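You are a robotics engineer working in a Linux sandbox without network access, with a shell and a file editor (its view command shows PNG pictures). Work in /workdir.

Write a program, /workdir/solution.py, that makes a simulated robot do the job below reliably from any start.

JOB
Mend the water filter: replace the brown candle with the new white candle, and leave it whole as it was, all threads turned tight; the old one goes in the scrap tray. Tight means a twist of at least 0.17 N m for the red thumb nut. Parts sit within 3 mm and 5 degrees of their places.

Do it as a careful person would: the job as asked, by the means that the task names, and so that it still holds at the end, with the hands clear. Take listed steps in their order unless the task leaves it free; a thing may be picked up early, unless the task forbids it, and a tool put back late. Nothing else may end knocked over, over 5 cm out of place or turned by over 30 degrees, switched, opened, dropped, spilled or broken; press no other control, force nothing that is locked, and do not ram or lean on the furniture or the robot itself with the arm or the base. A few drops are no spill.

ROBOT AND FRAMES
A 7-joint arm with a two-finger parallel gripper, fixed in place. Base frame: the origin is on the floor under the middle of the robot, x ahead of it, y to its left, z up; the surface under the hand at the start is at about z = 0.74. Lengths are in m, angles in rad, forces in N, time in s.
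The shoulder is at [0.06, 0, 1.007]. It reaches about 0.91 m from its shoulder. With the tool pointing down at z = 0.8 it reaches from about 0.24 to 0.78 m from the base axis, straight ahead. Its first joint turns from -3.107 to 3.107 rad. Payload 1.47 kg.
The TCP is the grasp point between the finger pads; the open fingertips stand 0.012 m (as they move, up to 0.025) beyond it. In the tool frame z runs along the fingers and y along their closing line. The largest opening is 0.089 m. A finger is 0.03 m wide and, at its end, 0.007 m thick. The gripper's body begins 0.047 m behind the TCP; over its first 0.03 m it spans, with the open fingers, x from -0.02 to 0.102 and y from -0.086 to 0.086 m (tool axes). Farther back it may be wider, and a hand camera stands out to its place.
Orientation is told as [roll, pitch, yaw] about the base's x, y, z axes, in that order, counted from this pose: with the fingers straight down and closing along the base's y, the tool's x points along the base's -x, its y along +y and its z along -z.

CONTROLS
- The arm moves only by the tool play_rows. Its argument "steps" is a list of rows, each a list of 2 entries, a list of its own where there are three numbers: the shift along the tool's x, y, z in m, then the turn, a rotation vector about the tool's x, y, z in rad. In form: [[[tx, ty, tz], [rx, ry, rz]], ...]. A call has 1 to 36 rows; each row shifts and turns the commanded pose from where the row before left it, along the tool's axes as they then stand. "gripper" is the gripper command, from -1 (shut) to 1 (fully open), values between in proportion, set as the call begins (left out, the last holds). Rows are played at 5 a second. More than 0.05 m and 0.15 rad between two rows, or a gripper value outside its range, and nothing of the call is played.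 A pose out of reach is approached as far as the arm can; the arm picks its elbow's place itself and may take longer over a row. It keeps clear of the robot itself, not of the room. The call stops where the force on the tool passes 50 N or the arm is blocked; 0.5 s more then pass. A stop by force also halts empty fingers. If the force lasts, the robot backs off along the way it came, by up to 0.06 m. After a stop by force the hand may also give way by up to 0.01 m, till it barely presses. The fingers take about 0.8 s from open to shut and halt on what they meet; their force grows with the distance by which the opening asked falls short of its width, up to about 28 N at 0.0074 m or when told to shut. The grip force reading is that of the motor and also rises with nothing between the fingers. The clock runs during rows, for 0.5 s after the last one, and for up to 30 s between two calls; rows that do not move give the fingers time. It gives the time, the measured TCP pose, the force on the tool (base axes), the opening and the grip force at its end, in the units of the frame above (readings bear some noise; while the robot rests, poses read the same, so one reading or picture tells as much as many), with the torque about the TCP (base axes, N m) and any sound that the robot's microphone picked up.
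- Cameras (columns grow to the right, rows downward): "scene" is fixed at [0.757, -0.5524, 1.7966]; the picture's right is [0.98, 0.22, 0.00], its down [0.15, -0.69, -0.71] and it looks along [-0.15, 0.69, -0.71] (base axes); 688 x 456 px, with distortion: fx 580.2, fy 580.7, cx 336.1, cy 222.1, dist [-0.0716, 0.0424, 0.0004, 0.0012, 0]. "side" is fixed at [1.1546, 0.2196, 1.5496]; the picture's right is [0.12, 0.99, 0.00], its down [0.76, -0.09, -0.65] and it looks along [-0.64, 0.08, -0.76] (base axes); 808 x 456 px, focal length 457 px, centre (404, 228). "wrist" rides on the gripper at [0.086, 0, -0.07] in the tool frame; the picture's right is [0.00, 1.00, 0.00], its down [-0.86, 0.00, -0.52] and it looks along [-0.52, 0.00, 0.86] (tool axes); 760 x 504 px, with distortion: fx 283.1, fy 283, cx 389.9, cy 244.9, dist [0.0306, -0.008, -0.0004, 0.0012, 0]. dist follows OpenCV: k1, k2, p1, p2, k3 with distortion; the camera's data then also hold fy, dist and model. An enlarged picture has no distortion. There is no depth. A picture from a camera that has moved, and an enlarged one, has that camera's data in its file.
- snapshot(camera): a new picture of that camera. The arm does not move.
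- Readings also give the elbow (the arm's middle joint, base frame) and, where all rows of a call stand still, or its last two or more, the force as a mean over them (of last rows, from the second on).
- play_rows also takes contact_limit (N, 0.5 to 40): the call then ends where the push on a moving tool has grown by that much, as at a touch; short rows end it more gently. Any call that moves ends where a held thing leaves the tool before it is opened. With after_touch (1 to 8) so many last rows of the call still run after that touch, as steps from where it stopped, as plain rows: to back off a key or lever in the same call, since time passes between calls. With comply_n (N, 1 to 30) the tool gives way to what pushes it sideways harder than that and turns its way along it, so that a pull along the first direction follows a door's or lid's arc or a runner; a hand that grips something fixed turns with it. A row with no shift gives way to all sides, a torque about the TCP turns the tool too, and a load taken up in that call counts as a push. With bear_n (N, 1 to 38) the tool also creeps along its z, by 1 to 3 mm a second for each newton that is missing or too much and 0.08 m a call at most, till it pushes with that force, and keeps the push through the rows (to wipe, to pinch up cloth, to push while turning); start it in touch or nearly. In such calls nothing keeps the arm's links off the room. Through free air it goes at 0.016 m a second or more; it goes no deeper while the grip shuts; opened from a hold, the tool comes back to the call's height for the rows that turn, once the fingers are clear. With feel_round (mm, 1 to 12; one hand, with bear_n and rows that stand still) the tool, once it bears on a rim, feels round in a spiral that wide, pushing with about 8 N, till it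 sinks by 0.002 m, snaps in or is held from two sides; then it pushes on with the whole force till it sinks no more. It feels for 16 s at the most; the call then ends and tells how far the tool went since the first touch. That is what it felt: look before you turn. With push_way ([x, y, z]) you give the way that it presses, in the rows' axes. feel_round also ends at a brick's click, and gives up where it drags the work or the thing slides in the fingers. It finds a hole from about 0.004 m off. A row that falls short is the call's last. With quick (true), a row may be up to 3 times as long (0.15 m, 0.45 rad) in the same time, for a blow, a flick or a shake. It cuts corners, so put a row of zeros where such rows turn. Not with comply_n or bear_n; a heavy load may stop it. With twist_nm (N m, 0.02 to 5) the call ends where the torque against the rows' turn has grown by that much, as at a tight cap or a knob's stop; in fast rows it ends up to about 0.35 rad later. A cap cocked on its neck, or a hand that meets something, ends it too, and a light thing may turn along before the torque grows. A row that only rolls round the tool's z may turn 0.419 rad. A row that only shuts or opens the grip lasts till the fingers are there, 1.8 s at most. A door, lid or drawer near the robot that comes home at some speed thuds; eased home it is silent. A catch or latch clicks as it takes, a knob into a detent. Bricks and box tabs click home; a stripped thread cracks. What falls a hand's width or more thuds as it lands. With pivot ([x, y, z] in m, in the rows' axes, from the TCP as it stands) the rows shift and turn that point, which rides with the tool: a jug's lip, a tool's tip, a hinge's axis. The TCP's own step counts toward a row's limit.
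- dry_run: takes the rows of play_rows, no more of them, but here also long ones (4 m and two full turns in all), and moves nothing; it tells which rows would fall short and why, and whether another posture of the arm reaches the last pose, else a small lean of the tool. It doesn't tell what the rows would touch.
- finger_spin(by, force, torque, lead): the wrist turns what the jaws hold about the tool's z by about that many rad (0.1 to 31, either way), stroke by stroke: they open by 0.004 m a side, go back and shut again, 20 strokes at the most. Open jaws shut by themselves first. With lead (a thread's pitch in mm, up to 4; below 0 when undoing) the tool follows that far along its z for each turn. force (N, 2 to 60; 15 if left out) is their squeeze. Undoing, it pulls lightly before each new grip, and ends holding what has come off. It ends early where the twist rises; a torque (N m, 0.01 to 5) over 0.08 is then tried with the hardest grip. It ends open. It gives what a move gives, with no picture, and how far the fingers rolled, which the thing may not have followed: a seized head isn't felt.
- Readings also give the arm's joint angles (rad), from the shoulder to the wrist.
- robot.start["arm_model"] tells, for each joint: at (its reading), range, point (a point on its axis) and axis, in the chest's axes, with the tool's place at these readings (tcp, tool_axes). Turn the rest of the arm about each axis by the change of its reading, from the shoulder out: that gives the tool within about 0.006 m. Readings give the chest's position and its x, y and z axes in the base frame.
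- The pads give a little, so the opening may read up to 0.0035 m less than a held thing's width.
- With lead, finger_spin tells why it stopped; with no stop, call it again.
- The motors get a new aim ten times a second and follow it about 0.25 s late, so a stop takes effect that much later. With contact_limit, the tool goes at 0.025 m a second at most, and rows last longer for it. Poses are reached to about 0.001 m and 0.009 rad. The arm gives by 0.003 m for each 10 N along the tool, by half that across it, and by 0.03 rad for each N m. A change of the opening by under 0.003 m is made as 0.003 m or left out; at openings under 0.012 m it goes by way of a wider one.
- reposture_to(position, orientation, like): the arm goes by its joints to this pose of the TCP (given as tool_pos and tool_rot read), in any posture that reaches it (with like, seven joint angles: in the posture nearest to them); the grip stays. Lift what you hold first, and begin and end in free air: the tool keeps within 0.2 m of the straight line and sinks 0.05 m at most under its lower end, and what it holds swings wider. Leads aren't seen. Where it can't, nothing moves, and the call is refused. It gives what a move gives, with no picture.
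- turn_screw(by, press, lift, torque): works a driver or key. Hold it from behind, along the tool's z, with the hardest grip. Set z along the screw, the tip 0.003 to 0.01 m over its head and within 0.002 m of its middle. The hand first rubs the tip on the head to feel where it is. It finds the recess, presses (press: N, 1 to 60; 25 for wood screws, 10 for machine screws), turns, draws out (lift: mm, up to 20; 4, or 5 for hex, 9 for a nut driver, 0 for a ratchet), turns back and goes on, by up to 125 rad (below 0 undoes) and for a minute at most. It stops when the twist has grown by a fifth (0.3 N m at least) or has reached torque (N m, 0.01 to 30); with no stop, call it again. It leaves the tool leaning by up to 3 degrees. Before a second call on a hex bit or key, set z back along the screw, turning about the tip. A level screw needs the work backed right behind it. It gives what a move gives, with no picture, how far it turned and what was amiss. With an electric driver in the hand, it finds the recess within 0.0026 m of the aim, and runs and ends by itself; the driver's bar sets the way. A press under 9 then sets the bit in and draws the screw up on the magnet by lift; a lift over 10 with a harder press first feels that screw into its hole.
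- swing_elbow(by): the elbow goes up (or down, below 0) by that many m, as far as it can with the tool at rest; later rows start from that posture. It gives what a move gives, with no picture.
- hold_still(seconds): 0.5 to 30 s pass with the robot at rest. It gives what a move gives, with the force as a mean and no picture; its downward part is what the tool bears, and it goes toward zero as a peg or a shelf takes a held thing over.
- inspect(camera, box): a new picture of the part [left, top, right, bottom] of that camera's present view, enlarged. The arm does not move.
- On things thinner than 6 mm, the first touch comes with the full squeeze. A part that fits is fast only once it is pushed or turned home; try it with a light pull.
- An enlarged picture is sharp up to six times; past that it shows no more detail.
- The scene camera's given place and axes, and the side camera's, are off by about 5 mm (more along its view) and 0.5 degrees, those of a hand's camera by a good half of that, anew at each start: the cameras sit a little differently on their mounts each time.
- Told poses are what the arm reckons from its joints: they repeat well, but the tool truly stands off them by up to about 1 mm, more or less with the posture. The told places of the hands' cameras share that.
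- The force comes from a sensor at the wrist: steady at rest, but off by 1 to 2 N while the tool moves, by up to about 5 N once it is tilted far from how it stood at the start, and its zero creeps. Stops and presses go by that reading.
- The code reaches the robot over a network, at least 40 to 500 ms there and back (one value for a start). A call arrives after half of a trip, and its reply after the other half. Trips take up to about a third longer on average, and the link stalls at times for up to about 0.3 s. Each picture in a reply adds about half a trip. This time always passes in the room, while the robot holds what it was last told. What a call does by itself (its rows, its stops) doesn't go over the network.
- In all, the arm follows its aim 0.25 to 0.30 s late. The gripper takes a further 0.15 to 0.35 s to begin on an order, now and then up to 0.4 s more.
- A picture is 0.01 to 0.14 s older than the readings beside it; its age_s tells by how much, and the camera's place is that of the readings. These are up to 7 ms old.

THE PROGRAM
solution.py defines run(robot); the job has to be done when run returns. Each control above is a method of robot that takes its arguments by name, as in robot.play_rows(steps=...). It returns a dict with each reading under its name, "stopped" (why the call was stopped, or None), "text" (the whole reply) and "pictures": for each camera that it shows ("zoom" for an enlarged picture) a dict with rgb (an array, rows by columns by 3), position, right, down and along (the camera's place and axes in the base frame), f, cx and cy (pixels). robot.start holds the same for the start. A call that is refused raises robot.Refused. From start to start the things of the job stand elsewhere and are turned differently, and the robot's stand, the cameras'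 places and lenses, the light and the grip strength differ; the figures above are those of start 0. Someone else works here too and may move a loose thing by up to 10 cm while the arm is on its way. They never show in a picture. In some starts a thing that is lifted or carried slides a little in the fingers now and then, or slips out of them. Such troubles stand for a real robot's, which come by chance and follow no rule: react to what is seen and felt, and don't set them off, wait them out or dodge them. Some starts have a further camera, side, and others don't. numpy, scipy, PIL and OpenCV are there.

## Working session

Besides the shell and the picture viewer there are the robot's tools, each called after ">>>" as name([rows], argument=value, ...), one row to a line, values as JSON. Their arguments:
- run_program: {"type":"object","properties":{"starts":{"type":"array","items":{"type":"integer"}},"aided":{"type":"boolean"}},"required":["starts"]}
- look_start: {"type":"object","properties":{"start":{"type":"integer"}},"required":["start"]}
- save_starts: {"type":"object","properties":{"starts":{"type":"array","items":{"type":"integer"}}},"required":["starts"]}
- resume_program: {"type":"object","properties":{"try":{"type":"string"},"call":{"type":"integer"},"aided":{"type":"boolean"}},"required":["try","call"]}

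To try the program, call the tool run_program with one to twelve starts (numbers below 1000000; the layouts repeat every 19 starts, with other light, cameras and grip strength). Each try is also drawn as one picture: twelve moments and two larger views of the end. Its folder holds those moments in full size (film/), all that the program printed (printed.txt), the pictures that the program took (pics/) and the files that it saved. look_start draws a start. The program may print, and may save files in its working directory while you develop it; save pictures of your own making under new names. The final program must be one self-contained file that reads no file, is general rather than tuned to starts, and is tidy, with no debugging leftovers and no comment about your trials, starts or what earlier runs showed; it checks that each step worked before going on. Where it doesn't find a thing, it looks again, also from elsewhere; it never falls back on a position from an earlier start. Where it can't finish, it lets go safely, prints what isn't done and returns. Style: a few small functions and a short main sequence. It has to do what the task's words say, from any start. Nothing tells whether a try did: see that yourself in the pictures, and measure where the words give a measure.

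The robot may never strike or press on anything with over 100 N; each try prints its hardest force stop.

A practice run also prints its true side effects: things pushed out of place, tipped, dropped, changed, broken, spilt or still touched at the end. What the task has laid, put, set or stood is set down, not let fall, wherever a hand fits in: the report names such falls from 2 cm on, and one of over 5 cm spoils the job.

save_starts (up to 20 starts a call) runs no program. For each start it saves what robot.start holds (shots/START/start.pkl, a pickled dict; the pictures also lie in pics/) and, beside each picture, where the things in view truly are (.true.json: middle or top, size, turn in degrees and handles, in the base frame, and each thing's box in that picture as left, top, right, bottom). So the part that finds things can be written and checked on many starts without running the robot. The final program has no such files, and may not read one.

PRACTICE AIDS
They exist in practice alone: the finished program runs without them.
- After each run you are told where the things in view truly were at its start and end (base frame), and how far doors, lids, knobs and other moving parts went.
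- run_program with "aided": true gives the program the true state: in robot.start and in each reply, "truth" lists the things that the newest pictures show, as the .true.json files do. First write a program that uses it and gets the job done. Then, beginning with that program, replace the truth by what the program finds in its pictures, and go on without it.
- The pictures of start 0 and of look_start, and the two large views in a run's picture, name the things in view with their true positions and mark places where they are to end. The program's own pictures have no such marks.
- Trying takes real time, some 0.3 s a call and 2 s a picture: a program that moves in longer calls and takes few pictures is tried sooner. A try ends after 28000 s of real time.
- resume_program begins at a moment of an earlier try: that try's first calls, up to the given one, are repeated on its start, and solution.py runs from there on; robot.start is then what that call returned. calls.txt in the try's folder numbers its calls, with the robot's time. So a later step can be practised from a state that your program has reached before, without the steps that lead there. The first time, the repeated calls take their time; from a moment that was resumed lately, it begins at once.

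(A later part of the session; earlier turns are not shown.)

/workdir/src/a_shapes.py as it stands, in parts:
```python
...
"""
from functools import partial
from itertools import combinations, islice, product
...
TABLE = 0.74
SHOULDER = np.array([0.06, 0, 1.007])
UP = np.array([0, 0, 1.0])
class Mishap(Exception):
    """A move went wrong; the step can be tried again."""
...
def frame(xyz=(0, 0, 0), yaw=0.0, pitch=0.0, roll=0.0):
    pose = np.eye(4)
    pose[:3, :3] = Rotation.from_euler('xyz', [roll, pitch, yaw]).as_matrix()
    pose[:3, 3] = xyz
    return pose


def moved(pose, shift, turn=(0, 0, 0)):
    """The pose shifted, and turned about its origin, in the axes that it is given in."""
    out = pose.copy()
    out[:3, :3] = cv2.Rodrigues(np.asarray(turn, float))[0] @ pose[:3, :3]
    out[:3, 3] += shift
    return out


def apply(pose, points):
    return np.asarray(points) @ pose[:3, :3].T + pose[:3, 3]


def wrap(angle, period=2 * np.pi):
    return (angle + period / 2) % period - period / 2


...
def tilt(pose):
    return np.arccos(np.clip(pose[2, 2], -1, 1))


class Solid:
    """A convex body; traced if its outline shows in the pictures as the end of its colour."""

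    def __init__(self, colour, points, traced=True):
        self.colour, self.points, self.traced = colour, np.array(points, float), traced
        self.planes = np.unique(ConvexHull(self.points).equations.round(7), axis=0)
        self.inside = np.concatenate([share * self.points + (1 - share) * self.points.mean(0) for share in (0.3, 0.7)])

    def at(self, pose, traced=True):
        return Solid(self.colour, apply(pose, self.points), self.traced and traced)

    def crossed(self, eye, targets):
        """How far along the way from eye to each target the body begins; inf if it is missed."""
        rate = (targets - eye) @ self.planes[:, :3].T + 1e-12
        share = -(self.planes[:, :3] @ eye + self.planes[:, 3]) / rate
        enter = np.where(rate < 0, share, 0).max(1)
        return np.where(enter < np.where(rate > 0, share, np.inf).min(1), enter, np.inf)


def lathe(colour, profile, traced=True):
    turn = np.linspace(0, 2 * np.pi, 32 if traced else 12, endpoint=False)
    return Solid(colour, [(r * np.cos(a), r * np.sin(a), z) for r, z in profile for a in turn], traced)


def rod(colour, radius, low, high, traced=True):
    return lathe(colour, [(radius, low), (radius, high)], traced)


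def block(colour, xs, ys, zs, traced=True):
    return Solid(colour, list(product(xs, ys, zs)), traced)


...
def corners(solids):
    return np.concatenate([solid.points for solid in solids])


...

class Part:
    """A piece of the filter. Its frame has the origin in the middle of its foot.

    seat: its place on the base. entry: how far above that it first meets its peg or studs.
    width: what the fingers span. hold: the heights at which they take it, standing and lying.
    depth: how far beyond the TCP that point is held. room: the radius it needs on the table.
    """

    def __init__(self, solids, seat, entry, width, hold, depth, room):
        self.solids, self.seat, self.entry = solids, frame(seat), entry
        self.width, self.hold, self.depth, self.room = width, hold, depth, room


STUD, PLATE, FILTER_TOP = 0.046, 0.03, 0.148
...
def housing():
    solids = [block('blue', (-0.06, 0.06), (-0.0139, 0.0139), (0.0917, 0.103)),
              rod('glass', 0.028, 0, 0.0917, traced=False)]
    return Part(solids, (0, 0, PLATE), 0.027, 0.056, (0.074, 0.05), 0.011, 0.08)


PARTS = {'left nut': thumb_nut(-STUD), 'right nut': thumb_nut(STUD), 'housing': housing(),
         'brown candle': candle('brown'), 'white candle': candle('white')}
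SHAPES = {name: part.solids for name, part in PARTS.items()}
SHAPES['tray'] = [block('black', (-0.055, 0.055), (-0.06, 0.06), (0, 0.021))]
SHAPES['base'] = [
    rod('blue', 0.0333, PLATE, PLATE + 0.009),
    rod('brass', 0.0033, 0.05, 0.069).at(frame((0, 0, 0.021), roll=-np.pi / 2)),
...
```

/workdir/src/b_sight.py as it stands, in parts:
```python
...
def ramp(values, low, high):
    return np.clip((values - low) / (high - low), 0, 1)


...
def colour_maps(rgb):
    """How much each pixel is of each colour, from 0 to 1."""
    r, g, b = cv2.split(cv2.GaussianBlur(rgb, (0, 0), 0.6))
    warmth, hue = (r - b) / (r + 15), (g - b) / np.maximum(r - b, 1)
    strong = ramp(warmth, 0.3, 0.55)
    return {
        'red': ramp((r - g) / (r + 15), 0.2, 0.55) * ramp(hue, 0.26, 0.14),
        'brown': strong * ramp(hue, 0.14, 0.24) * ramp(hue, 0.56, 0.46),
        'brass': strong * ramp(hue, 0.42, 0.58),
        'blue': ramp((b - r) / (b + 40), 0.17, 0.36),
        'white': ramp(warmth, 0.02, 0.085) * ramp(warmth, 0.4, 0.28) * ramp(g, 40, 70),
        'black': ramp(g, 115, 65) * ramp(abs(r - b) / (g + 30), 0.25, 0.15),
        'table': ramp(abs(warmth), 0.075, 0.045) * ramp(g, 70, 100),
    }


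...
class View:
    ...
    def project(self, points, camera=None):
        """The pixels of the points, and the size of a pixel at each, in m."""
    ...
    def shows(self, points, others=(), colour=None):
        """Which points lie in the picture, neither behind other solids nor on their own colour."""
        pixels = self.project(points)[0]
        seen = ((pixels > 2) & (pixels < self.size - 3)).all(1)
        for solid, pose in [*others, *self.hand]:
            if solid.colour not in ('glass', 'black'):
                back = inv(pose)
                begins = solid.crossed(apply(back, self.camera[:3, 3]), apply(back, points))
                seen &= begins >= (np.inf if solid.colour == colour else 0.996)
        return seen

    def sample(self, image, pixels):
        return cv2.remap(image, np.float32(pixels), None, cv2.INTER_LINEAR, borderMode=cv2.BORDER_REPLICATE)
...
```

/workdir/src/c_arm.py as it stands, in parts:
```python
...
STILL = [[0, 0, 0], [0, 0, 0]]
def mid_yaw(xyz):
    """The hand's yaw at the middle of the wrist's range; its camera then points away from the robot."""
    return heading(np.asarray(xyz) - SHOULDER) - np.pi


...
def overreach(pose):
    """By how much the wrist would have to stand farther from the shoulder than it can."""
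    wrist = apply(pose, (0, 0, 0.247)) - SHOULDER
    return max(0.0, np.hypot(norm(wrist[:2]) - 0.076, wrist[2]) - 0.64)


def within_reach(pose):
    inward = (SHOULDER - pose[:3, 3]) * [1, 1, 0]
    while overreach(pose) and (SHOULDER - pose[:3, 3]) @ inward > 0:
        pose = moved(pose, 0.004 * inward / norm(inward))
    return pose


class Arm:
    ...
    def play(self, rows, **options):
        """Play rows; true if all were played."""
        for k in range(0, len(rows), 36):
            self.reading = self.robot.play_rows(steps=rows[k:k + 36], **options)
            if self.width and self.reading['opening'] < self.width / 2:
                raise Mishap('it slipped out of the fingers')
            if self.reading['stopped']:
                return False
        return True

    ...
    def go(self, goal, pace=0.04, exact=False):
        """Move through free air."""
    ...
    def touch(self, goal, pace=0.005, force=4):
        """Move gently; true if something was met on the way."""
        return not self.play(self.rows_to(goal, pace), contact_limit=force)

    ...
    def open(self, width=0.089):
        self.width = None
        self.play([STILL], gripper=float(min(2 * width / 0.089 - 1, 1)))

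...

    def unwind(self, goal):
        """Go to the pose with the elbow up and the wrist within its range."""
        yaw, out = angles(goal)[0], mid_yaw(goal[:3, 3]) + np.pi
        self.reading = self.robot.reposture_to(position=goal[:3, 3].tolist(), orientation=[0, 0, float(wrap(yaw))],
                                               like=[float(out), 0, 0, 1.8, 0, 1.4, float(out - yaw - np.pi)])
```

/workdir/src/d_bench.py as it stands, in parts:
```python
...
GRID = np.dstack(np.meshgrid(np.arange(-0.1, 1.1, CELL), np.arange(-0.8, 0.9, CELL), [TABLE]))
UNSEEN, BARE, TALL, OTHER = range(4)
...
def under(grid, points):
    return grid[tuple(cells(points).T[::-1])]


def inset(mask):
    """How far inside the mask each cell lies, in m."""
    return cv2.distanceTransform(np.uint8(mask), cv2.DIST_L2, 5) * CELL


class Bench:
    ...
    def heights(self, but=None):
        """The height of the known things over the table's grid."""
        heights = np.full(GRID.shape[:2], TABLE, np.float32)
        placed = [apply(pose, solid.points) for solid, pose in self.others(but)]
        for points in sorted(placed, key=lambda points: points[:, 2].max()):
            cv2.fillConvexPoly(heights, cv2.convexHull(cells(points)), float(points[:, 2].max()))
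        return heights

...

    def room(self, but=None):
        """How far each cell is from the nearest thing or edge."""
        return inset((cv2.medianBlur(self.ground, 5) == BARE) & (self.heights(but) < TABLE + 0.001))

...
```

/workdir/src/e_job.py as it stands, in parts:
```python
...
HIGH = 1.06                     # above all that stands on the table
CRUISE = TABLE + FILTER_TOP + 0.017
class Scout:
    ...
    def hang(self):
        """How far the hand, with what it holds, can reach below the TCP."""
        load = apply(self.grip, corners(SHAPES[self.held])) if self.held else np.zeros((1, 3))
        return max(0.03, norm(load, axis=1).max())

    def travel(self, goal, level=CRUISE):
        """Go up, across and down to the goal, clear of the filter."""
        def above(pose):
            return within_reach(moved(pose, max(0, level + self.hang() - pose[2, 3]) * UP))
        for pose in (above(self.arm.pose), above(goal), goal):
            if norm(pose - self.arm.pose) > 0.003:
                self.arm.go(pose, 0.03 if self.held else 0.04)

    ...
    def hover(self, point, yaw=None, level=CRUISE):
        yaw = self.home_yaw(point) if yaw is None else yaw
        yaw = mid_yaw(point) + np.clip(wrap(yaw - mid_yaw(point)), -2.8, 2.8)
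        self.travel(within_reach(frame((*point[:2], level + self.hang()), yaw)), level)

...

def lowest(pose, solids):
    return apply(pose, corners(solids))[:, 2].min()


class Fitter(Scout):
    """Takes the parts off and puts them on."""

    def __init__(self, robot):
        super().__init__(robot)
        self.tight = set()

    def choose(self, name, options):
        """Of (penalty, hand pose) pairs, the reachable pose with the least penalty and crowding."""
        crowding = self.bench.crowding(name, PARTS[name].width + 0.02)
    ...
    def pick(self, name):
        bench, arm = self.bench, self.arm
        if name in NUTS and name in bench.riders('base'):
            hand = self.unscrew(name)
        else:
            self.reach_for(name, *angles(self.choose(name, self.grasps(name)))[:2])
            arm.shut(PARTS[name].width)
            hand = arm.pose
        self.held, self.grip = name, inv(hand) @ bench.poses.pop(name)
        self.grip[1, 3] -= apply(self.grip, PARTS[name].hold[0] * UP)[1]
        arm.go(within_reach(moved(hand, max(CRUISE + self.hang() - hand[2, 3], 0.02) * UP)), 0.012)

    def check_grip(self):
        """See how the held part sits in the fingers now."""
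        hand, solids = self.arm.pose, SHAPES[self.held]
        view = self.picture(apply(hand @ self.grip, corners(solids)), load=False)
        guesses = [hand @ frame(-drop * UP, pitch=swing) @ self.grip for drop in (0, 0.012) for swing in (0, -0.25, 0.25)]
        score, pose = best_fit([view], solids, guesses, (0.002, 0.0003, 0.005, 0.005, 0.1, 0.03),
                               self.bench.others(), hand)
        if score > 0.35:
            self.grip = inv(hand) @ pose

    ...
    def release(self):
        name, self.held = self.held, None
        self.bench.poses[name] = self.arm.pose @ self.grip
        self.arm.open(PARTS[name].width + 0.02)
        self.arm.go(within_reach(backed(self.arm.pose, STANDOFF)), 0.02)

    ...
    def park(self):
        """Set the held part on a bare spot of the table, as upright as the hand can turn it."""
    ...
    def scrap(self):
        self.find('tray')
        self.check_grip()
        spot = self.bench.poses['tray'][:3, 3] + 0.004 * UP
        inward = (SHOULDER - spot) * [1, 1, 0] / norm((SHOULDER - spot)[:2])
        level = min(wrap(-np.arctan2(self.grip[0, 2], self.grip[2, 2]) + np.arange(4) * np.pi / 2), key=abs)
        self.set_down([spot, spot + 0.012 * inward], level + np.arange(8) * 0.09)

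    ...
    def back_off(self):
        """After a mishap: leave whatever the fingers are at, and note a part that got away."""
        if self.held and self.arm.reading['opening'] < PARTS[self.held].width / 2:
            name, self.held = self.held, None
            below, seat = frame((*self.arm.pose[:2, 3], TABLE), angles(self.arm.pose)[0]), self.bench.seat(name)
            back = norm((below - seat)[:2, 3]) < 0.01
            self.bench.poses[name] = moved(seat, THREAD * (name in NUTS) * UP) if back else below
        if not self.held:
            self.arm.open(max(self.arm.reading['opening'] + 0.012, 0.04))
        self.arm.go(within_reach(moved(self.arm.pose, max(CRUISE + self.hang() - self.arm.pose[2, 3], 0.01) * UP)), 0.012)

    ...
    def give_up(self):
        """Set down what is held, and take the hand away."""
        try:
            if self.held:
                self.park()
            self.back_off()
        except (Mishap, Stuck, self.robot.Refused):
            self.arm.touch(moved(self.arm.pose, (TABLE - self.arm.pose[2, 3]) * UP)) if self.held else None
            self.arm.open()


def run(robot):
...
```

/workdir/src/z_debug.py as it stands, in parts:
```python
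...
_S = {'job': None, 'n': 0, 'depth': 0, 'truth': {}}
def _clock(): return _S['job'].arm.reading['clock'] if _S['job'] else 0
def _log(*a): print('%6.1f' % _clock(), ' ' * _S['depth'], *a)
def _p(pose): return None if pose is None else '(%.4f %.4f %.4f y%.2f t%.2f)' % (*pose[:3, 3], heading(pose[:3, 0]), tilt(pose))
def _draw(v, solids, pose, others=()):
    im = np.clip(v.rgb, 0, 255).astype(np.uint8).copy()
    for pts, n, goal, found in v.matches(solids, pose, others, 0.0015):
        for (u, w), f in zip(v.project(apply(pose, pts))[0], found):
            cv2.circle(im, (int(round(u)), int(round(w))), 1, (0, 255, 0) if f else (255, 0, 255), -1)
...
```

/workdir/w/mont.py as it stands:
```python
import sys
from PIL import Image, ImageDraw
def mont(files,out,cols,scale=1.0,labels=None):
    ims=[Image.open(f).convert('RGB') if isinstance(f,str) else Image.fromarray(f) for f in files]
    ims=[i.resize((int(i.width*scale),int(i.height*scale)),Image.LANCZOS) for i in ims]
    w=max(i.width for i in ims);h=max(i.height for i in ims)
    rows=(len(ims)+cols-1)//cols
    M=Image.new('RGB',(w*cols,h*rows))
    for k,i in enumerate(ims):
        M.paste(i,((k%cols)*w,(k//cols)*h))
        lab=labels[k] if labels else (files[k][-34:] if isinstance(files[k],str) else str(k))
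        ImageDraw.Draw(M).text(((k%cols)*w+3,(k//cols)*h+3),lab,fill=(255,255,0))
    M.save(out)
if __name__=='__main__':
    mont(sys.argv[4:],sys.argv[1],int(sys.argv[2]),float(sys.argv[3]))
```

View /workdir/start0/pics/000_scene.png

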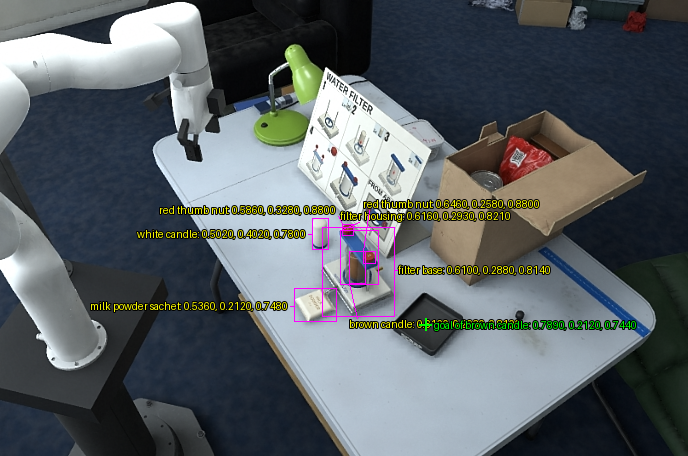

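```bash
cd /workdir && wc -l src/*.py && cat runs/009_start14/printed.txt | cut -c1-190 | head -150
```

```text
  168 src/a_shapes.py
  187 src/b_sight.py
  102 src/c_arm.py
  139 src/d_bench.py
  449 src/e_job.py
   71 src/z_debug.py
 1116 total
   0.0  survey 
   0.0   best blue+brass+16 75 1.5s 0.55 (0.6813 0.2645 0.7400 y-0.98 t0.00) d001
   6.3   best blue+brass+16 42 1.0s 0.86 (0.6801 0.2632 0.7400 y-0.99 t0.00) d002
  26.3   fit blue+brass+16 0.95 (0.6815 0.2638 0.7400 y-0.99 t0.00) d [1.4 0.6 0. ] d003 mount [0.4 0.4 1.9]
  26.3      true base [-0.6  0.1  0. ] tilt 0 0
  44.4   best black 3 0.0s 0.76 (0.8193 0.1609 0.7400 y2.59 t0.00) d004
  44.4   best black 6 0.1s 0.15 (0.8017 0.1738 0.7400 y1.86 t0.00) d005
  44.4      true tray [-1.7  1.9 -0.5] tilt 0 0
  51.9   fit black 0.59 (0.8217 0.1592 0.7400 y2.59 t0.00) d [ 2.4 -1.6  0. ] d006
  51.9      true tray [ 0.7  0.2 -0.5] tilt 0 0
  51.9   best blue+white 6 0.1s 0.25 (0.3263 0.1284 0.7583 y1.59 t1.57) d007
  51.9   best blue+white 18 0.2s 0.58 (0.5551 0.4140 0.7400 y0.01 t0.00) d008
  51.9      true white candle [ 2.1 -1.   0. ] tilt 0 0
  56.9   fit blue+white 0.73 (0.5535 0.4159 0.7400 y-0.05 t0.00) d [-1.7  1.9  0. ] d009
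  56.9      true white candle [0.5 0.9 0. ] tilt 0 0
  56.9  set_aside left nut 
  60.7   fit blue+brass+16 0.93 (0.6817 0.2635 0.7400 y-0.99 t0.00) d [ 0.2 -0.3  0. ] d010
  60.7      true base [-0.4 -0.1  0. ] tilt 0 0
  60.7   fit red+brass 0.93 (0.6564 0.3020 0.8736 y-0.99 t0.00) d [-0.1  0.1  0.6] d011
  60.7      true left nut [0.4 0.  1.2] tilt 0 0
  60.7   pick left nut 
  71.9    fit red+brass 0.93 (0.6561 0.3022 0.8731 y-0.99 t0.00) d [-0.3  0.2 -0.6] d012
  71.9       true left nut [0.1 0.2 0.7] tilt 0 0
  78.8    . 10 4 [0.6557, 0.3032, 0.9005] j7 2.368 F [0.1, 0.0, 0.1] T 0.0 o 0.0439 0.1 
  87.7    . 13 [0.6565, 0.3015, 0.9013] j7 -2.532 F [0.0, -2.6, -0.2] T -0.03 o 0.024 28.2 
  98.7    . 13 [0.6566, 0.3016, 0.9018] j7 -2.538 F [-0.3, -2.9, 0.1] T -0.02 o 0.024 27.6 
 109.7    . 13 [0.6571, 0.3016, 0.9029] j7 -2.534 F [3.6, -1.4, -2.9] T -0.03 o 0.024 27.5 
 121.3    . 13 [0.6566, 0.3016, 0.9042] j7 -2.519 F [0.0, -2.5, 0.0] T 0.02 o 0.024 27.5 
 132.2    . 13 [0.657, 0.3018, 0.904] j7 -2.525 F [0.7, -1.5, -2.0] T -0.01 o 0.024 28.3 
 143.0    . 13 [0.6563, 0.3016, 0.9055] j7 -2.532 F [0.5, -0.6, 0.5] T -0.03 o 0.024 28.0 
 154.3    . 13 [0.6571, 0.3017, 0.9064] j7 -2.536 F [-0.9, -3.1, 0.7] T -0.02 o 0.0236 27.5 
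 165.6    . 13 [0.656, 0.3021, 0.9069] j7 -2.534 F [-0.9, -1.1, 1.6] T 0.0 o 0.0236 27.5 
 167.8    . 7 5 [0.6559, 0.3021, 0.9189] j7 -2.532 F [0.2, -0.1, -0.1] T 0.0 o 0.0236 27.7 
 169.2   park (0.0006 -0.0000 -0.0276 y-0.92 t0.00)
 172.9    best red+brass 6 0.1s 0.85 (-0.0000 0.0003 -0.0277 y-0.91 t0.02) d013
 172.9       true left nut [0.7 0.2 0.2] tilt 0 2
 179.7    . 6 4 [0.5394, 0.2609, 0.7763] j7 -1.593 F [0.1, -0.2, 0.1] T 0.01 o 0.0236 27.3 
 181.9    . 6 3 [0.5394, 0.2596, 0.7676] j7 -1.593 F [0.2, 0.3, 0.6] T 0.0 o 0.0236 27.4 stopped in row 6: the force on the tool changed by
 181.9    release (-0.0000 0.0003 -0.0277 y-0.91 t0.02)
 189.2   fit red+brass 0.81 (0.5394 0.2601 0.7399 y-1.90 t0.00) d [-0.5  0.7  0. ] d014
 189.2      true left nut [-0.6  1.1  0.5] tilt 0 0
 189.2  set_aside right nut 
 192.6   fit blue+brass+13 0.91 (0.6817 0.2640 0.7400 y-0.99 t0.00) d [-0.   0.5  0. ] d015
 192.6      true base [-0.4  0.4  0. ] tilt 0 0
 192.6   fit red+brass 0.93 (0.7070 0.2257 0.8731 y-0.99 t0.00) d [0.1 0.1 0. ] d016
 192.6      true right nut [0.  0.7 0.7] tilt 0 0
 192.6   pick right nut 
 203.1    fit red+brass 0.93 (0.7070 0.2256 0.8733 y-0.99 t0.00) d [-0.  -0.   0.2] d017
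 203.1       true right nut [-0.   0.6  0.9] tilt 0 0
 210.0    . 10 4 [0.7066, 0.226, 0.8999] j7 2.403 F [0.1, -0.1, 0.0] T -0.01 o 0.0437 0.0 
 219.3    . 13 [0.7079, 0.2246, 0.9014] j7 -2.531 F [3.5, -0.8, -1.3] T -0.02 o 0.0232 28.0 
 230.4    . 13 [0.7074, 0.225, 0.9017] j7 -2.538 F [-0.1, -2.5, -1.6] T 0.01 o 0.0232 29.0 
 241.6    . 13 [0.7072, 0.2249, 0.9031] j7 -2.529 F [3.3, -1.5, -2.1] T -0.02 o 0.0236 27.6 
 253.0    . 13 [0.7074, 0.225, 0.904] j7 -2.536 F [0.2, -3.0, -0.1] T -0.03 o 0.0236 27.8 
 263.9    . 13 [0.7077, 0.2249, 0.9053] j7 -2.538 F [3.1, -3.0, -0.7] T -0.02 o 0.0236 28.1 
 275.4    . 13 [0.7071, 0.2252, 0.9049] j7 -2.529 F [0.3, -3.0, -0.4] T -0.03 o 0.0236 28.8 
 287.2    . 13 [0.7073, 0.2249, 0.9062] j7 -2.532 F [0.1, -0.2, -2.0] T 0.02 o 0.0236 27.9 
 299.6    . 13 [0.7076, 0.2249, 0.9075] j7 -2.536 F [3.2, -1.3, -0.3] T 0.0 o 0.024 28.1 
 301.8    . 7 5 [0.7068, 0.2262, 0.9179] j7 -2.532 F [0.3, -0.2, 0.1] T 0.0 o 0.024 28.2 
 303.2   park (-0.0008 0.0000 -0.0282 y-0.80 t0.00)
 306.9    best red+brass 6 0.1s 0.83 (0.0005 0.0004 -0.0289 y-0.80 t0.00) d018
 306.9       true right nut [ 0.7 -1.2 -0.7] tilt 0 0
 318.4    . 6 4 [0.5603, 0.3404, 0.7771] j7 1.438 F [0.3, 0.2, 0.0] T 0.0 o 0.024 27.4 
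 320.7    . 7 3 [0.5602, 0.3402, 0.768] j7 1.435 F [0.1, 0.1, 0.6] T 0.0 o 0.024 28.1 stopped in row 7: the force on the tool changed by
 320.7    release (0.0005 0.0004 -0.0289 y-0.80 t0.00)
 332.4   fit red+brass 0.83 (0.5607 0.3403 0.7391 y1.28 t0.00) d [ 1.2 -0.1  0. ] d019
 332.4      true right nut [-0.3  1.2 -0.3] tilt 0 0
 332.4  set_aside housing 
 335.9   fit blue+brass+10 0.80 (0.6815 0.2641 0.7400 y-0.99 t0.00) d [-0.1  0.1  0. ] d020
 335.9      true base [-0.6  0.5  0. ] tilt 0 0
 335.9   fit blue+glass 0.73 (0.6815 0.2641 0.7699 y-0.99 t0.00) d [-0.  -0.  -0.2] d021
 335.9      true housing [-0.5  1.1  0.4] tilt 0 0
 335.9   pick housing 
 341.2    fit blue+glass 0.84 (0.6817 0.2640 0.7702 y-0.99 t0.00) d [ 0.2 -0.1  0.3] d022
 341.2       true housing [-0.3  1.   0.7] tilt 0 0
 348.0    . 10 4 [0.6816, 0.2641, 0.8559] j7 -1.702 F [0.3, -0.1, 0.2] T 0.0 o 0.076 0.0 
 357.0   park (0.0001 0.0001 -0.0852 y-0.00 t0.00)
 360.9    best blue+glass 6 0.1s 0.80 (-0.0018 0.0002 -0.0854 y0.00 t0.02) d023
 360.9       true housing [-0.7  0.9 -0.7] tilt 0 1
 367.7    . 6 4 [0.4592, 0.32, 0.8329] j7 -1.388 F [0.5, -0.2, -0.9] T -0.01 o 0.0559 27.9 
 369.8    . 7 3 [0.4599, 0.3207, 0.8259] j7 -1.375 F [0.5, 0.2, 0.4] T -0.01 o 0.0559 27.5 stopped in row 7: the force on the tool changed by
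 369.8    release (-0.0018 0.0002 -0.0854 y0.00 t0.02)
 376.9   fit blue+glass 0.77 (0.4621 0.3171 0.7405 y-0.99 t0.00) d [ 1.9 -3.3  0. ] d024
 376.9      true housing [ 1.  -0.7  1. ] tilt 0 0
 376.9  throw_out brown candle 
 380.8   fit blue+brass+8 0.86 (0.6821 0.2635 0.7400 y-0.98 t0.00) d [ 0.5 -0.6  0. ] d025
 380.8      true base [ 0.  -0.2  0. ] tilt 0 0
 380.8   fit blue+brown 0.82 (0.6820 0.2636 0.7696 y-0.98 t0.00) d [-0.1  0.1 -0.4] d026
 380.8      true brown candle [-0.   0.6 -0.4] tilt 0 0
 380.8   pick brown candle 
 386.0    fit blue+brown 0.86 (0.6817 0.2636 0.7700 y-0.98 t0.00) d [-0.2  0.1  0.4] d027
 386.0       true brown candle [-0.3  0.6  0. ] tilt 0 0
 392.9    . 10 4 [0.6815, 0.2624, 0.8449] j7 -1.705 F [0.4, -0.1, 0.3] T -0.01 o 0.0564 0.1 
 402.2   scrap (-0.0004 0.0002 -0.0751 y-0.00 t0.00)
 405.4    fit black 0.66 (0.8214 0.1597 0.7400 y2.59 t0.00) d [-0.3  0.5  0. ] d028
 405.4       true tray [ 0.4  0.7 -0.5] tilt 0 0
 405.4    best blue+brown 6 0.1s 0.72 (-0.0004 0.0004 -0.0753 y0.01 t0.00) d029
 405.4       true brown candle [0.7 0.7 0.2] tilt 1 0
 414.3    . 6 4 [0.8115, 0.1583, 0.8295] j7 0.106 F [0.6, -0.1, -0.9] T 0.02 o 0.0355 27.3 
 416.7    . 7 3 [0.8126, 0.16, 0.821] j7 0.108 F [0.5, 0.2, 0.4] T 0.01 o 0.0355 27.5 stopped in row 7: the force on the tool changed by
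 416.7    release (-0.0004 0.0004 -0.0753 y0.01 t0.00)
 425.0   fit blue+brown 0.22 (0.8351 0.1624 0.7484 y3.12 t0.27) d [2.5 1.3 0. ] d030
 425.0   search brown candle 
 430.9    best blue+brown 3 0.1s 0.72 (0.8347 0.1619 0.7400 y-0.01 t0.00) d031
 443.9    best blue+brown 26 0.6s 0.93 (0.8333 0.1614 0.7439 y0.42 t0.00) d032
 443.9       true brown candle [ 0.3  0.4 -0.1] tilt 0 0
 443.9  put_on white candle 
 449.0   fit blue+white 0.72 (0.5533 0.4157 0.7400 y-0.03 t0.00) d [-0.2 -0.2  0. ] d033
 449.0      true white candle [0.3 0.7 0. ] tilt 0 0
 449.0   pick white candle 
 453.4    fit blue+white 0.79 (0.5535 0.4154 0.7400 y-0.01 t0.00) d [ 0.2 -0.3  0. ] d034
 453.4       true white candle [0.5 0.4 0. ] tilt 0 0
 460.4    . 11 4 [0.5531, 0.4159, 0.8154] j7 -1.335 F [0.4, -0.1, 0.1] T 0.0 o 0.0556 0.0 
 469.5   mount_part (-0.0005 0.0003 -0.0744 y0.97 t0.01)
 473.9    fit blue+brass+6 0.82 (0.6813 0.2646 0.7400 y-1.00 t0.00) d [-0.8  1.1  0. ] d035
 473.9       true base [-0.9  1.   0. ] tilt 0 0
 473.9    best blue+white 6 0.1s 0.58 (-0.0002 0.0006 -0.0748 y0.96 t0.01) d036
 473.9       true white candle [ 0.2  0.6 -0.8] tilt 1 0
 483.3    . 22 4 [0.6814, 0.2634, 0.8752] j7 -1.642 F [0.5, 0.2, -0.7] T -0.01 o 0.0355 28.2 
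 491.4    . 17 4 [0.6813, 0.2644, 0.8448] j7 -1.634 F [0.1, -0.1, 0.5] T 0.0 o 0.0355 27.8 stopped in row 17: the force on the tool changed b
 491.4    release (-0.0002 0.0006 -0.0748 y0.96 t0.01)
 498.2   fit blue+brass+8 0.85 (0.6821 0.2634 0.7400 y-0.98 t0.00) d [ 0.8 -1.2  0. ] d037
 498.2      true base [-0.  -0.3  0. ] tilt 0 0
 498.2   fit blue+white 0.00 (0.6821 0.2634 0.7700 y-0.98 t0.00) d [0. 0. 0.] d038
 498.2   search white candle 
 503.6    best blue+white 18 0.2s 0.55 (0.7290 0.4895 0.7583 y-1.79 t1.57) d039
 516.0    best blue+white 34 0.7s 0.35 (0.6983 0.4640 0.7939 y2.35 t1.46) d040
 525.3    best blue+white 15 0.2s 0.25 (0.6984 0.5062 0.7583 y2.57 t1.57) d041
 533.0    best blue+white 15 0.2s 0.26 (0.7200 0.4780 0.7583 y2.28 t1.57) d042
 540.7    best blue+white 18 0.2s 0.29 (0.2738 0.2102 0.7583 y2.36 t1.57) d043
 548.4    best blue+white 9 0.1s 0.50 (0.5647 0.1584 0.7583 y2.16 t1.57) d044
 560.1    best blue+white 26 0.6s 0.23 (0.6601 0.2376 0.7663 y-0.84 t1.77) d045
 569.4    best blue+white 15 0.2s 0.20 (0.8370 0.1623 0.7400 y-0.01 t0.00) d046
 577.2    best blue+white 24 0.2s 0.35 (0.7356 0.4826 0.7583 y2.97 t1.57) d047
 589.6    best blue+white 37 0.8s 0.19 (0.7039 0.4862 0.7513 y-0.92 t0.12) d048
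 598.8    best blue+white 42 0.4s 0.67 (0.2866 0.8561 0.7583 y0.09 t1.57) d049
 610.6    best blue+white 0 0.0s 0.00 None 
 619.4    best blue+white 9 0.1s 0.41 (0.2442 -0.0994 0.7583 y1.58 t1.57) d050
 633.3    best blue+white 26 0.6s 0.20 (0.1796 -0.0862 0.7289 y1.63 t1.85) d051
 640.9    best blue+white 21 0.2s 0.59 (0.5397 0.0514 0.7583 y-2.34 t1.57) d052
 651.0    best blue+white 0 0.0s 0.00 None 
 657.9    best blue+white 30 0.3s 0.53 (0.4872 0.3196 0.7583 y1.85 t1.57) d053
 670.7    best blue+white 0 0.0s 0.00 None 
 679.0    best blue+white 12 0.2s 0.32 (0.6334 0.5723 0.7583 y2.79 t1.57) d054
 689.7    best blue+white 16 0.4s 0.25 (0.6123 0.5640 0.8127 y2.23 t1.23) d055
Stopped: the white candle is nowhere to be seen. Not done: put on the white candle, put on the housing, put on the left nut, put on the right nut, tighten the left nut, tighten the right nut
 689.7  give_up 
 689.7   back_off 
```

View /workdir/runs/009_start14/film.png

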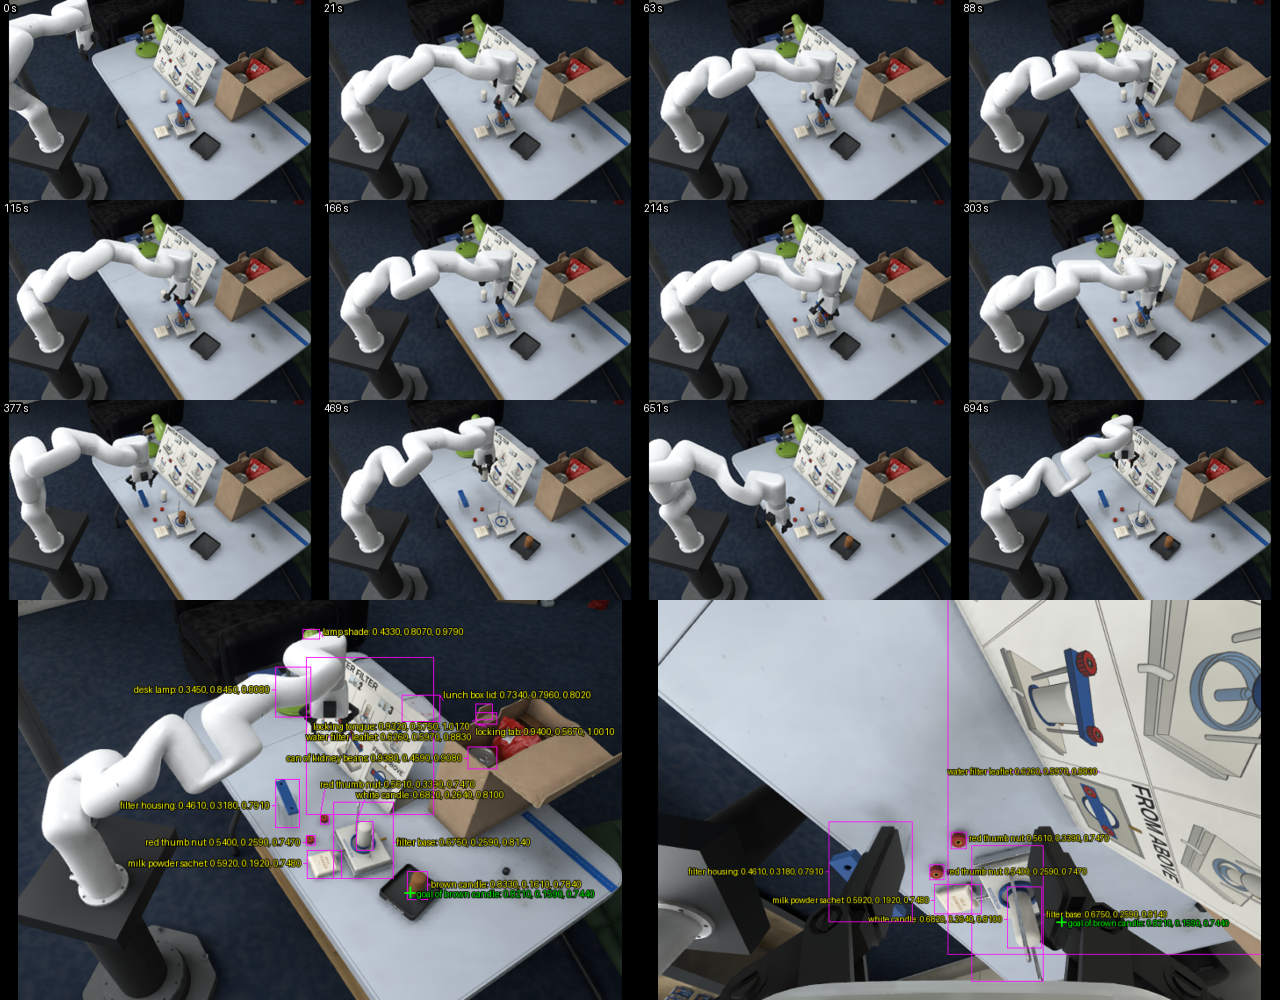

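```bash
cd /workdir && python3 w/mont.py w/m.png 2 1 runs/009_start14/d038*.jpg runs/009_start14/d037*.jpg runs/009_start14/d036*.jpg runs/009_start14/d026*.jpg
```

```text
(no output)
```

View /workdir/w/m.png

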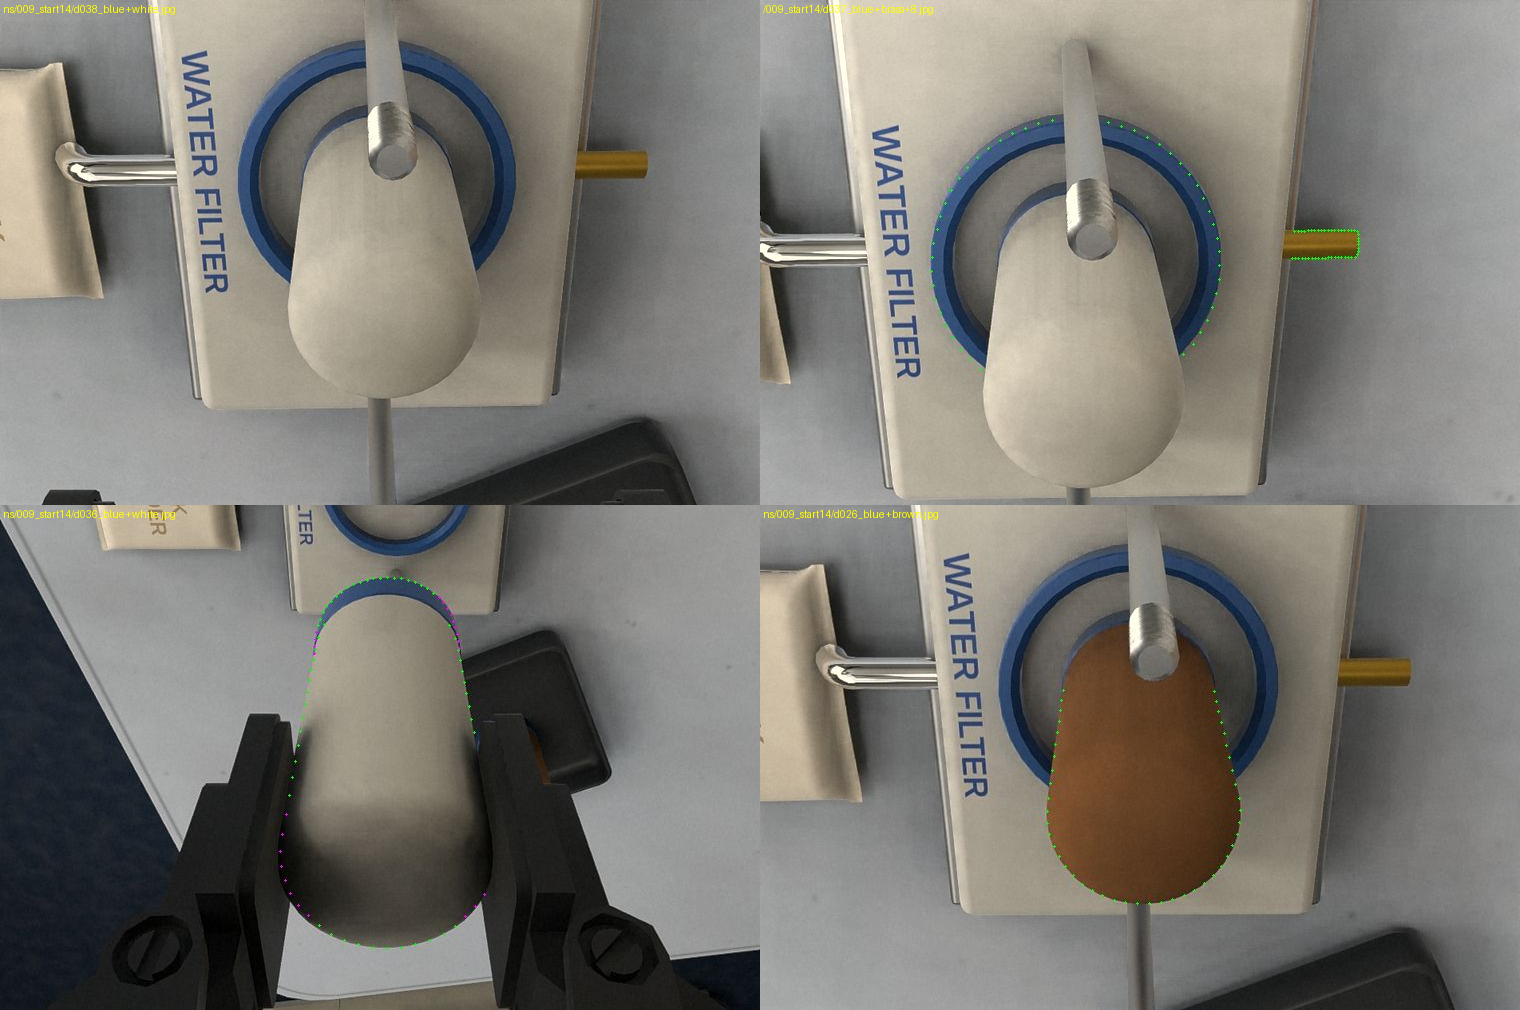

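```bash
cd /workdir && python3 - <<'EOF'
import re
def sub(f, a, b, n=1):
    s=open(f).read(); assert s.count(a)>=1, (f,a); 
    if n==1: assert s.count(a)==1, (f,a,s.count(a))
    open(f,'w').write(s.replace(a,b))
A='src/a_shapes.py'
sub(A,'''    """A convex body; traced if its outline shows in the pictures as the end of its colour."""

    def __init__(self, colour, points, traced=True):
        self.colour, self.points, self.traced = colour, np.array(points, float), traced
''','''    """A convex body; traced if its outline shows as the end of its colour, hollow if it hides nothing."""

    def __init__(self, colour, points, traced=True, hollow=False):
        self.colour, self.points, self.traced, self.hollow = colour, np.array(points, float), traced, hollow
''')
sub(A,"self.traced and traced)","self.traced and traced, self.hollow)")
sub(A,'''def lathe(colour, profile, traced=True):
    turn = np.linspace(0, 2 * np.pi, 32 if traced else 12, endpoint=False)
    return Solid(colour, [(r * np.cos(a), r * np.sin(a), z) for r, z in profile for a in turn], traced)


def rod(colour, radius, low, high, traced=True):
    return lathe(colour, [(radius, low), (radius, high)], traced)


def block(colour, xs, ys, zs, traced=True):
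    return Solid(colour, list(product(xs, ys, zs)), traced)
''','''def lathe(colour, profile, **kind):
    turn = np.linspace(0, 2 * np.pi, 32 if kind.get('traced', True) else 12, endpoint=False)
    return Solid(colour, [(r * np.cos(a), r * np.sin(a), z) for r, z in profile for a in turn], **kind)


def rod(colour, radius, low, high, **kind):
    return lathe(colour, [(radius, low), (radius, high)], **kind)


def block(colour, xs, ys, zs, **kind):
    return Solid(colour, list(product(xs, ys, zs)), **kind)
''')
sub(A,"rod('glass', 0.028, 0, 0.0917, traced=False)","rod('glass', 0.028, 0, 0.0917, traced=False, hollow=True)")
sub(A,"(-0.06, 0.06), (0, 0.021))]","(-0.06, 0.06), (0, 0.021), hollow=True)]")
sub(A,"rod('blue', 0.0333, PLATE, PLATE + 0.009),","rod('blue', 0.0333, PLATE, PLATE + 0.009, hollow=True),")
sub(A,'''class Part:
''','''def lowest(pose, solids):
    return apply(pose, corners(solids))[:, 2].min()


def settled(pose, solids):
    """The pose in which a thing that is let go comes to stand or lie."""
    axis = np.cross(pose[:3, 2], UP)
    level = moved(pose, 0, wrap(tilt(pose), np.pi / 2) * axis / (norm(axis) + 1e-9))
    return moved(level, (lowest(pose, solids) - lowest(level, solids)) * UP)


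class Part:
''')
B='src/b_sight.py'
sub(B,'''        pixels = self.project(points)[0]
        seen = ((pixels > 2) & (pixels < self.size - 3)).all(1)
        for solid, pose in [*others, *self.hand]:
            if solid.colour not in ('glass', 'black'):
                back = inv(pose)
                begins = solid.crossed(apply(back, self.camera[:3, 3]), apply(back, points))
                seen &= begins >= (np.inf if solid.colour == colour else 0.996)
        return seen
''','''        pixels = self.project(points)[0]
        nearest, alike = np.full(len(pixels), np.inf), np.zeros(len(pixels), bool)
        for solid, pose in [*others, *self.hand]:
            if not solid.hollow:
                back = inv(pose)
                begins = solid.crossed(apply(back, self.camera[:3, 3]), apply(back, points))
                alike[begins < nearest] = solid.colour == colour
                nearest = np.minimum(nearest, begins)
        return ((pixels > 2) & (pixels < self.size - 3)).all(1) & (nearest > 0.996) & ~alike
''')
sub(B,"'blue': ramp((b - r) / (b + 40), 0.17, 0.36),","'blue': np.maximum(ramp((b - r) / (b + 40), 0.17, 0.36), ramp(b - r, 15, 32) * ramp(b, 85, 110)),")
sub(B,"ramp(g, 115, 65)","ramp(g, 85, 52)")
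C='src/c_arm.py'
sub(C,'''            if self.width and self.reading['opening'] < self.width / 2:
                raise Mishap('it slipped out of the fingers')
''','''            if self.width and (self.reading['opening'] < self.width - 0.008
                               or 'left the tool' in str(self.reading['stopped'])):
                self.width = None
                raise Mishap('it slipped in the fingers')
''')
sub(C,'''def within_reach(pose):
    inward = (SHOULDER - pose[:3, 3]) * [1, 1, 0]
    while overreach(pose) and (SHOULDER - pose[:3, 3]) @ inward > 0:
        pose = moved(pose, 0.004 * inward / norm(inward))
    return pose
''','''def inward(xyz):
    """The level direction from a point toward the robot."""
    return frame(yaw=mid_yaw(xyz))[:3, 0]


def drawn_in(pose, fits):
    """The pose, moved toward the robot till it fits."""
    while not fits(pose) and norm((pose[:3, 3] - SHOULDER)[:2]) > 0.3:
        pose = moved(pose, 0.004 * inward(pose[:3, 3]))
    return pose


def within_reach(pose):
    return drawn_in(pose, lambda pose: not overreach(pose))
''')
sub(C,'''    def unwind(self, goal):''','''    def still_holds(self):
        """Let the fingers settle, and tell whether anything is between them."""
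        self.width = None
        self.play([STILL] * 5)
        self.width = self.reading['opening'] if self.reading['opening'] > 0.01 else None
        return bool(self.width)

    def unwind(self, goal):''')
D='src/d_bench.py'
sub(D,'''    def room(self, but=None):''','''    def headroom(self):
        """How far each cell is from anything so large that it may stand higher than the filter."""
        far = norm(GRID[..., :2] - SHOULDER[:2], axis=2) > 0.35
        large = inset((self.ground == TALL) & far & (self.heights() < TABLE + 0.001)) > 0.05
        return inset(~large) - 0.05

    def room(self, but=None):''')
E='src/e_job.py'
sub(E,'''        def above(pose):
            return within_reach(moved(pose, max(0, level + self.hang() - pose[2, 3]) * UP))
        for pose in (above(self.arm.pose), above(goal), goal):
''','''        up, over = self.above(self.arm.pose, level), self.above(goal, level)
        for pose in (up, self.aloof(up), self.aloof(over), over, goal):
''')
sub(E,'''    def travel(self, goal, level=CRUISE):''','''    def above(self, pose, level=CRUISE):
        return within_reach(moved(pose, max(0, level + self.hang() - pose[2, 3]) * UP))

    def aloof(self, pose):
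        """A pose near this one where the hand can turn without meeting anything tall."""
        headroom, start = self.bench.headroom(), pose[:3, 3]
        return drawn_in(pose, lambda pose: pose[2, 3] > HIGH or under(headroom, pose[:3, 3])[0] > 0.11
                        or norm(pose[:3, 3] - start) > 0.15)

    def travel(self, goal, level=CRUISE):''')
sub(E,"self.travel(within_reach(frame((*point[:2], level + self.hang()), yaw)), level)","self.travel(self.aloof(self.above(frame(point, yaw), level)), level)")
sub(E,'''def lowest(pose, solids):
    return apply(pose, corners(solids))[:, 2].min()


''','')
sub(E,"self.bench.poses[name] = self.arm.pose @ self.grip\n","self.bench.poses[name] = settled(self.arm.pose @ self.grip, SHAPES[name])\n")
sub(E,"for drop in (0, 0.012) for swing in (0, -0.25, 0.25)]","for drop in (0, 0.012, 0.028) for swing in (0, -0.25, 0.25)]")
sub(E,'''        inward = (SHOULDER - spot) * [1, 1, 0] / norm((SHOULDER - spot)[:2])
''','')
sub(E,"spot + 0.012 * inward]","spot + 0.012 * inward(spot)]")
sub(E,"if self.held and self.arm.reading['opening'] < PARTS[self.held].width / 2:","if self.held and not self.arm.still_holds():")
sub(E,"self.arm.go(within_reach(moved(self.arm.pose, max(CRUISE + self.hang() - self.arm.pose[2, 3], 0.01) * UP)), 0.012)","self.arm.go(self.above(self.arm.pose), 0.012)")
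sub(E,"arm.go(within_reach(moved(hand, max(CRUISE + self.hang() - hand[2, 3], 0.02) * UP)), 0.012)","arm.go(self.above(moved(hand, 0.02 * UP)), 0.012)")
sub(E,'''        try:
            if self.held:
                self.park()
            self.back_off()
        except (Mishap, Stuck, self.robot.Refused):
            self.arm.touch(moved(self.arm.pose, (TABLE - self.arm.pose[2, 3]) * UP)) if self.held else None
            self.arm.open()
''','''        def lower_here():
            self.arm.touch(moved(self.arm.pose, (TABLE + 0.025 - self.arm.pose[2, 3]) * UP))
            self.release()
        for step in (self.back_off, self.park, lower_here, self.back_off):
            with suppress(Mishap, Stuck, self.robot.Refused):
                if self.held or step == self.back_off:
                    step()
''')
sub(A,"from functools import partial","from contextlib import suppress\nfrom functools import partial")
Z='src/z_debug.py'
sub(Z,"def _log(*a): print('%6.1f' % _clock(), ' ' * _S['depth'], *a)","""def _log(*a):
    with open('log.txt', 'a') as f: print('%6.1f' % _clock(), ' ' * _S['depth'], *a, file=f)
_print = print
def print(*a, **k):
    if 'file' not in k: _log('PRINT', *a); a = ('%.0f' % _clock(), *a)
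    _print(*a, **k)""")
EOF
grep -n "def hover" -A5 src/e_job.py; w/build.sh z_debug; cat w/t5.py; cat w/t6.py
```

```text
45:    def hover(self, point, yaw=None, level=CRUISE):
46-        yaw = self.home_yaw(point) if yaw is None else yaw
47-        yaw = mid_yaw(point) + np.clip(wrap(yaw - mid_yaw(point)), -2.8, 2.8)
48-        self.travel(self.aloof(self.above(frame(point, yaw), level)), level)
49-
50-    def picture(self, points=None, load=True):
1161 solution.py
exec(open('/workdir/w/dev.py').read())
np.set_printoptions(precision=1,suppress=True,linewidth=150)
def whole():
    b=Bench(); b.poses['base']=frame((0,0,-1))
    for n in ('left nut','right nut','housing','brown candle'): b.poses[n]=b.seat(n)
    return b
for s in range(19):
    T=truth(s); h=T['filter housing']; B=frame((*h['centre'][:2],0.74),np.radians(h['yaw']))
    print(s,end=' ')
    for c in ('scene','side'):
        p=load(f'shots/{s}/pics/000_{c}'); v=View(p,grey_gains(p['rgb'])); b=whole(); t=time.time()
        sc,P=b.locate('base',[v]); print(c,'%.1fs %.2f'%(time.time()-t,sc),None if P is None else ((P[:2,3]-B[:2,3])*1000,int(np.degrees(wrap(heading(P[:,0])-heading(B[:,0]))))),end=' ')
    print()
for s in (1,5,14,9):
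    r=f'008_start{s}'; g=grey_gains(load(pics(r,'wrist')[1])['rgb']); T=truth(s); h=T['filter housing']; B=frame((*h['centre'][:2],0.74),np.radians(h['yaw']))
    for i in (1,6,7):
        v=View(load(pics(r,'wrist')[i]),g); v.hand=[(x,toolof(v)@np.diag([-1,1,-1,1])) for x in hand_shape(0.089)[:3]]
        b=whole(); t=time.time(); sc,P=b.locate('base',[v]); print(s,i,'%.1fs %.2f'%(time.time()-t,sc),None if P is None else ((P[:2,3]-B[:2,3])*1000,int(np.degrees(wrap(heading(P[:,0])-heading(B[:,0]))))),end=' ')
        b.put('base',B)
        for n,k in (('white candle','white candle'),('tray','scrap tray')):
            t=time.time(); sc,P=b.locate(n,[v]); print('|',n,'%.1fs %.2f'%(time.time()-t,sc),None if P is None else ((P[:2,3]-T[k].get('centre',T[k].get('top'))[:2])*1000,round(tilt(P),1)),end=' ')
        print()
exec(open('/workdir/w/dev.py').read())
a=np.array(Image.open(glob.glob('runs/009_start14/d024*')[0])).astype(int)
print('bar end',[a[v,380].tolist() for v in range(66,90,2)])
a=np.array(Image.open(glob.glob('runs/009_start1/d006*')[0])).astype(int)
print('tray right',[a[215,u,1] for u in range(510,570,3)]); print('tray bottom',[a[v,430,1] for v in range(380,430,3)]); print('tray top',[a[v,330,1] for v in range(120,170,3)])
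a=np.array(Image.open(glob.glob('runs/009_start14/d028*')[0])).astype(int)
print('tray top',[a[v,330,1] for v in range(130,190,3)])
```

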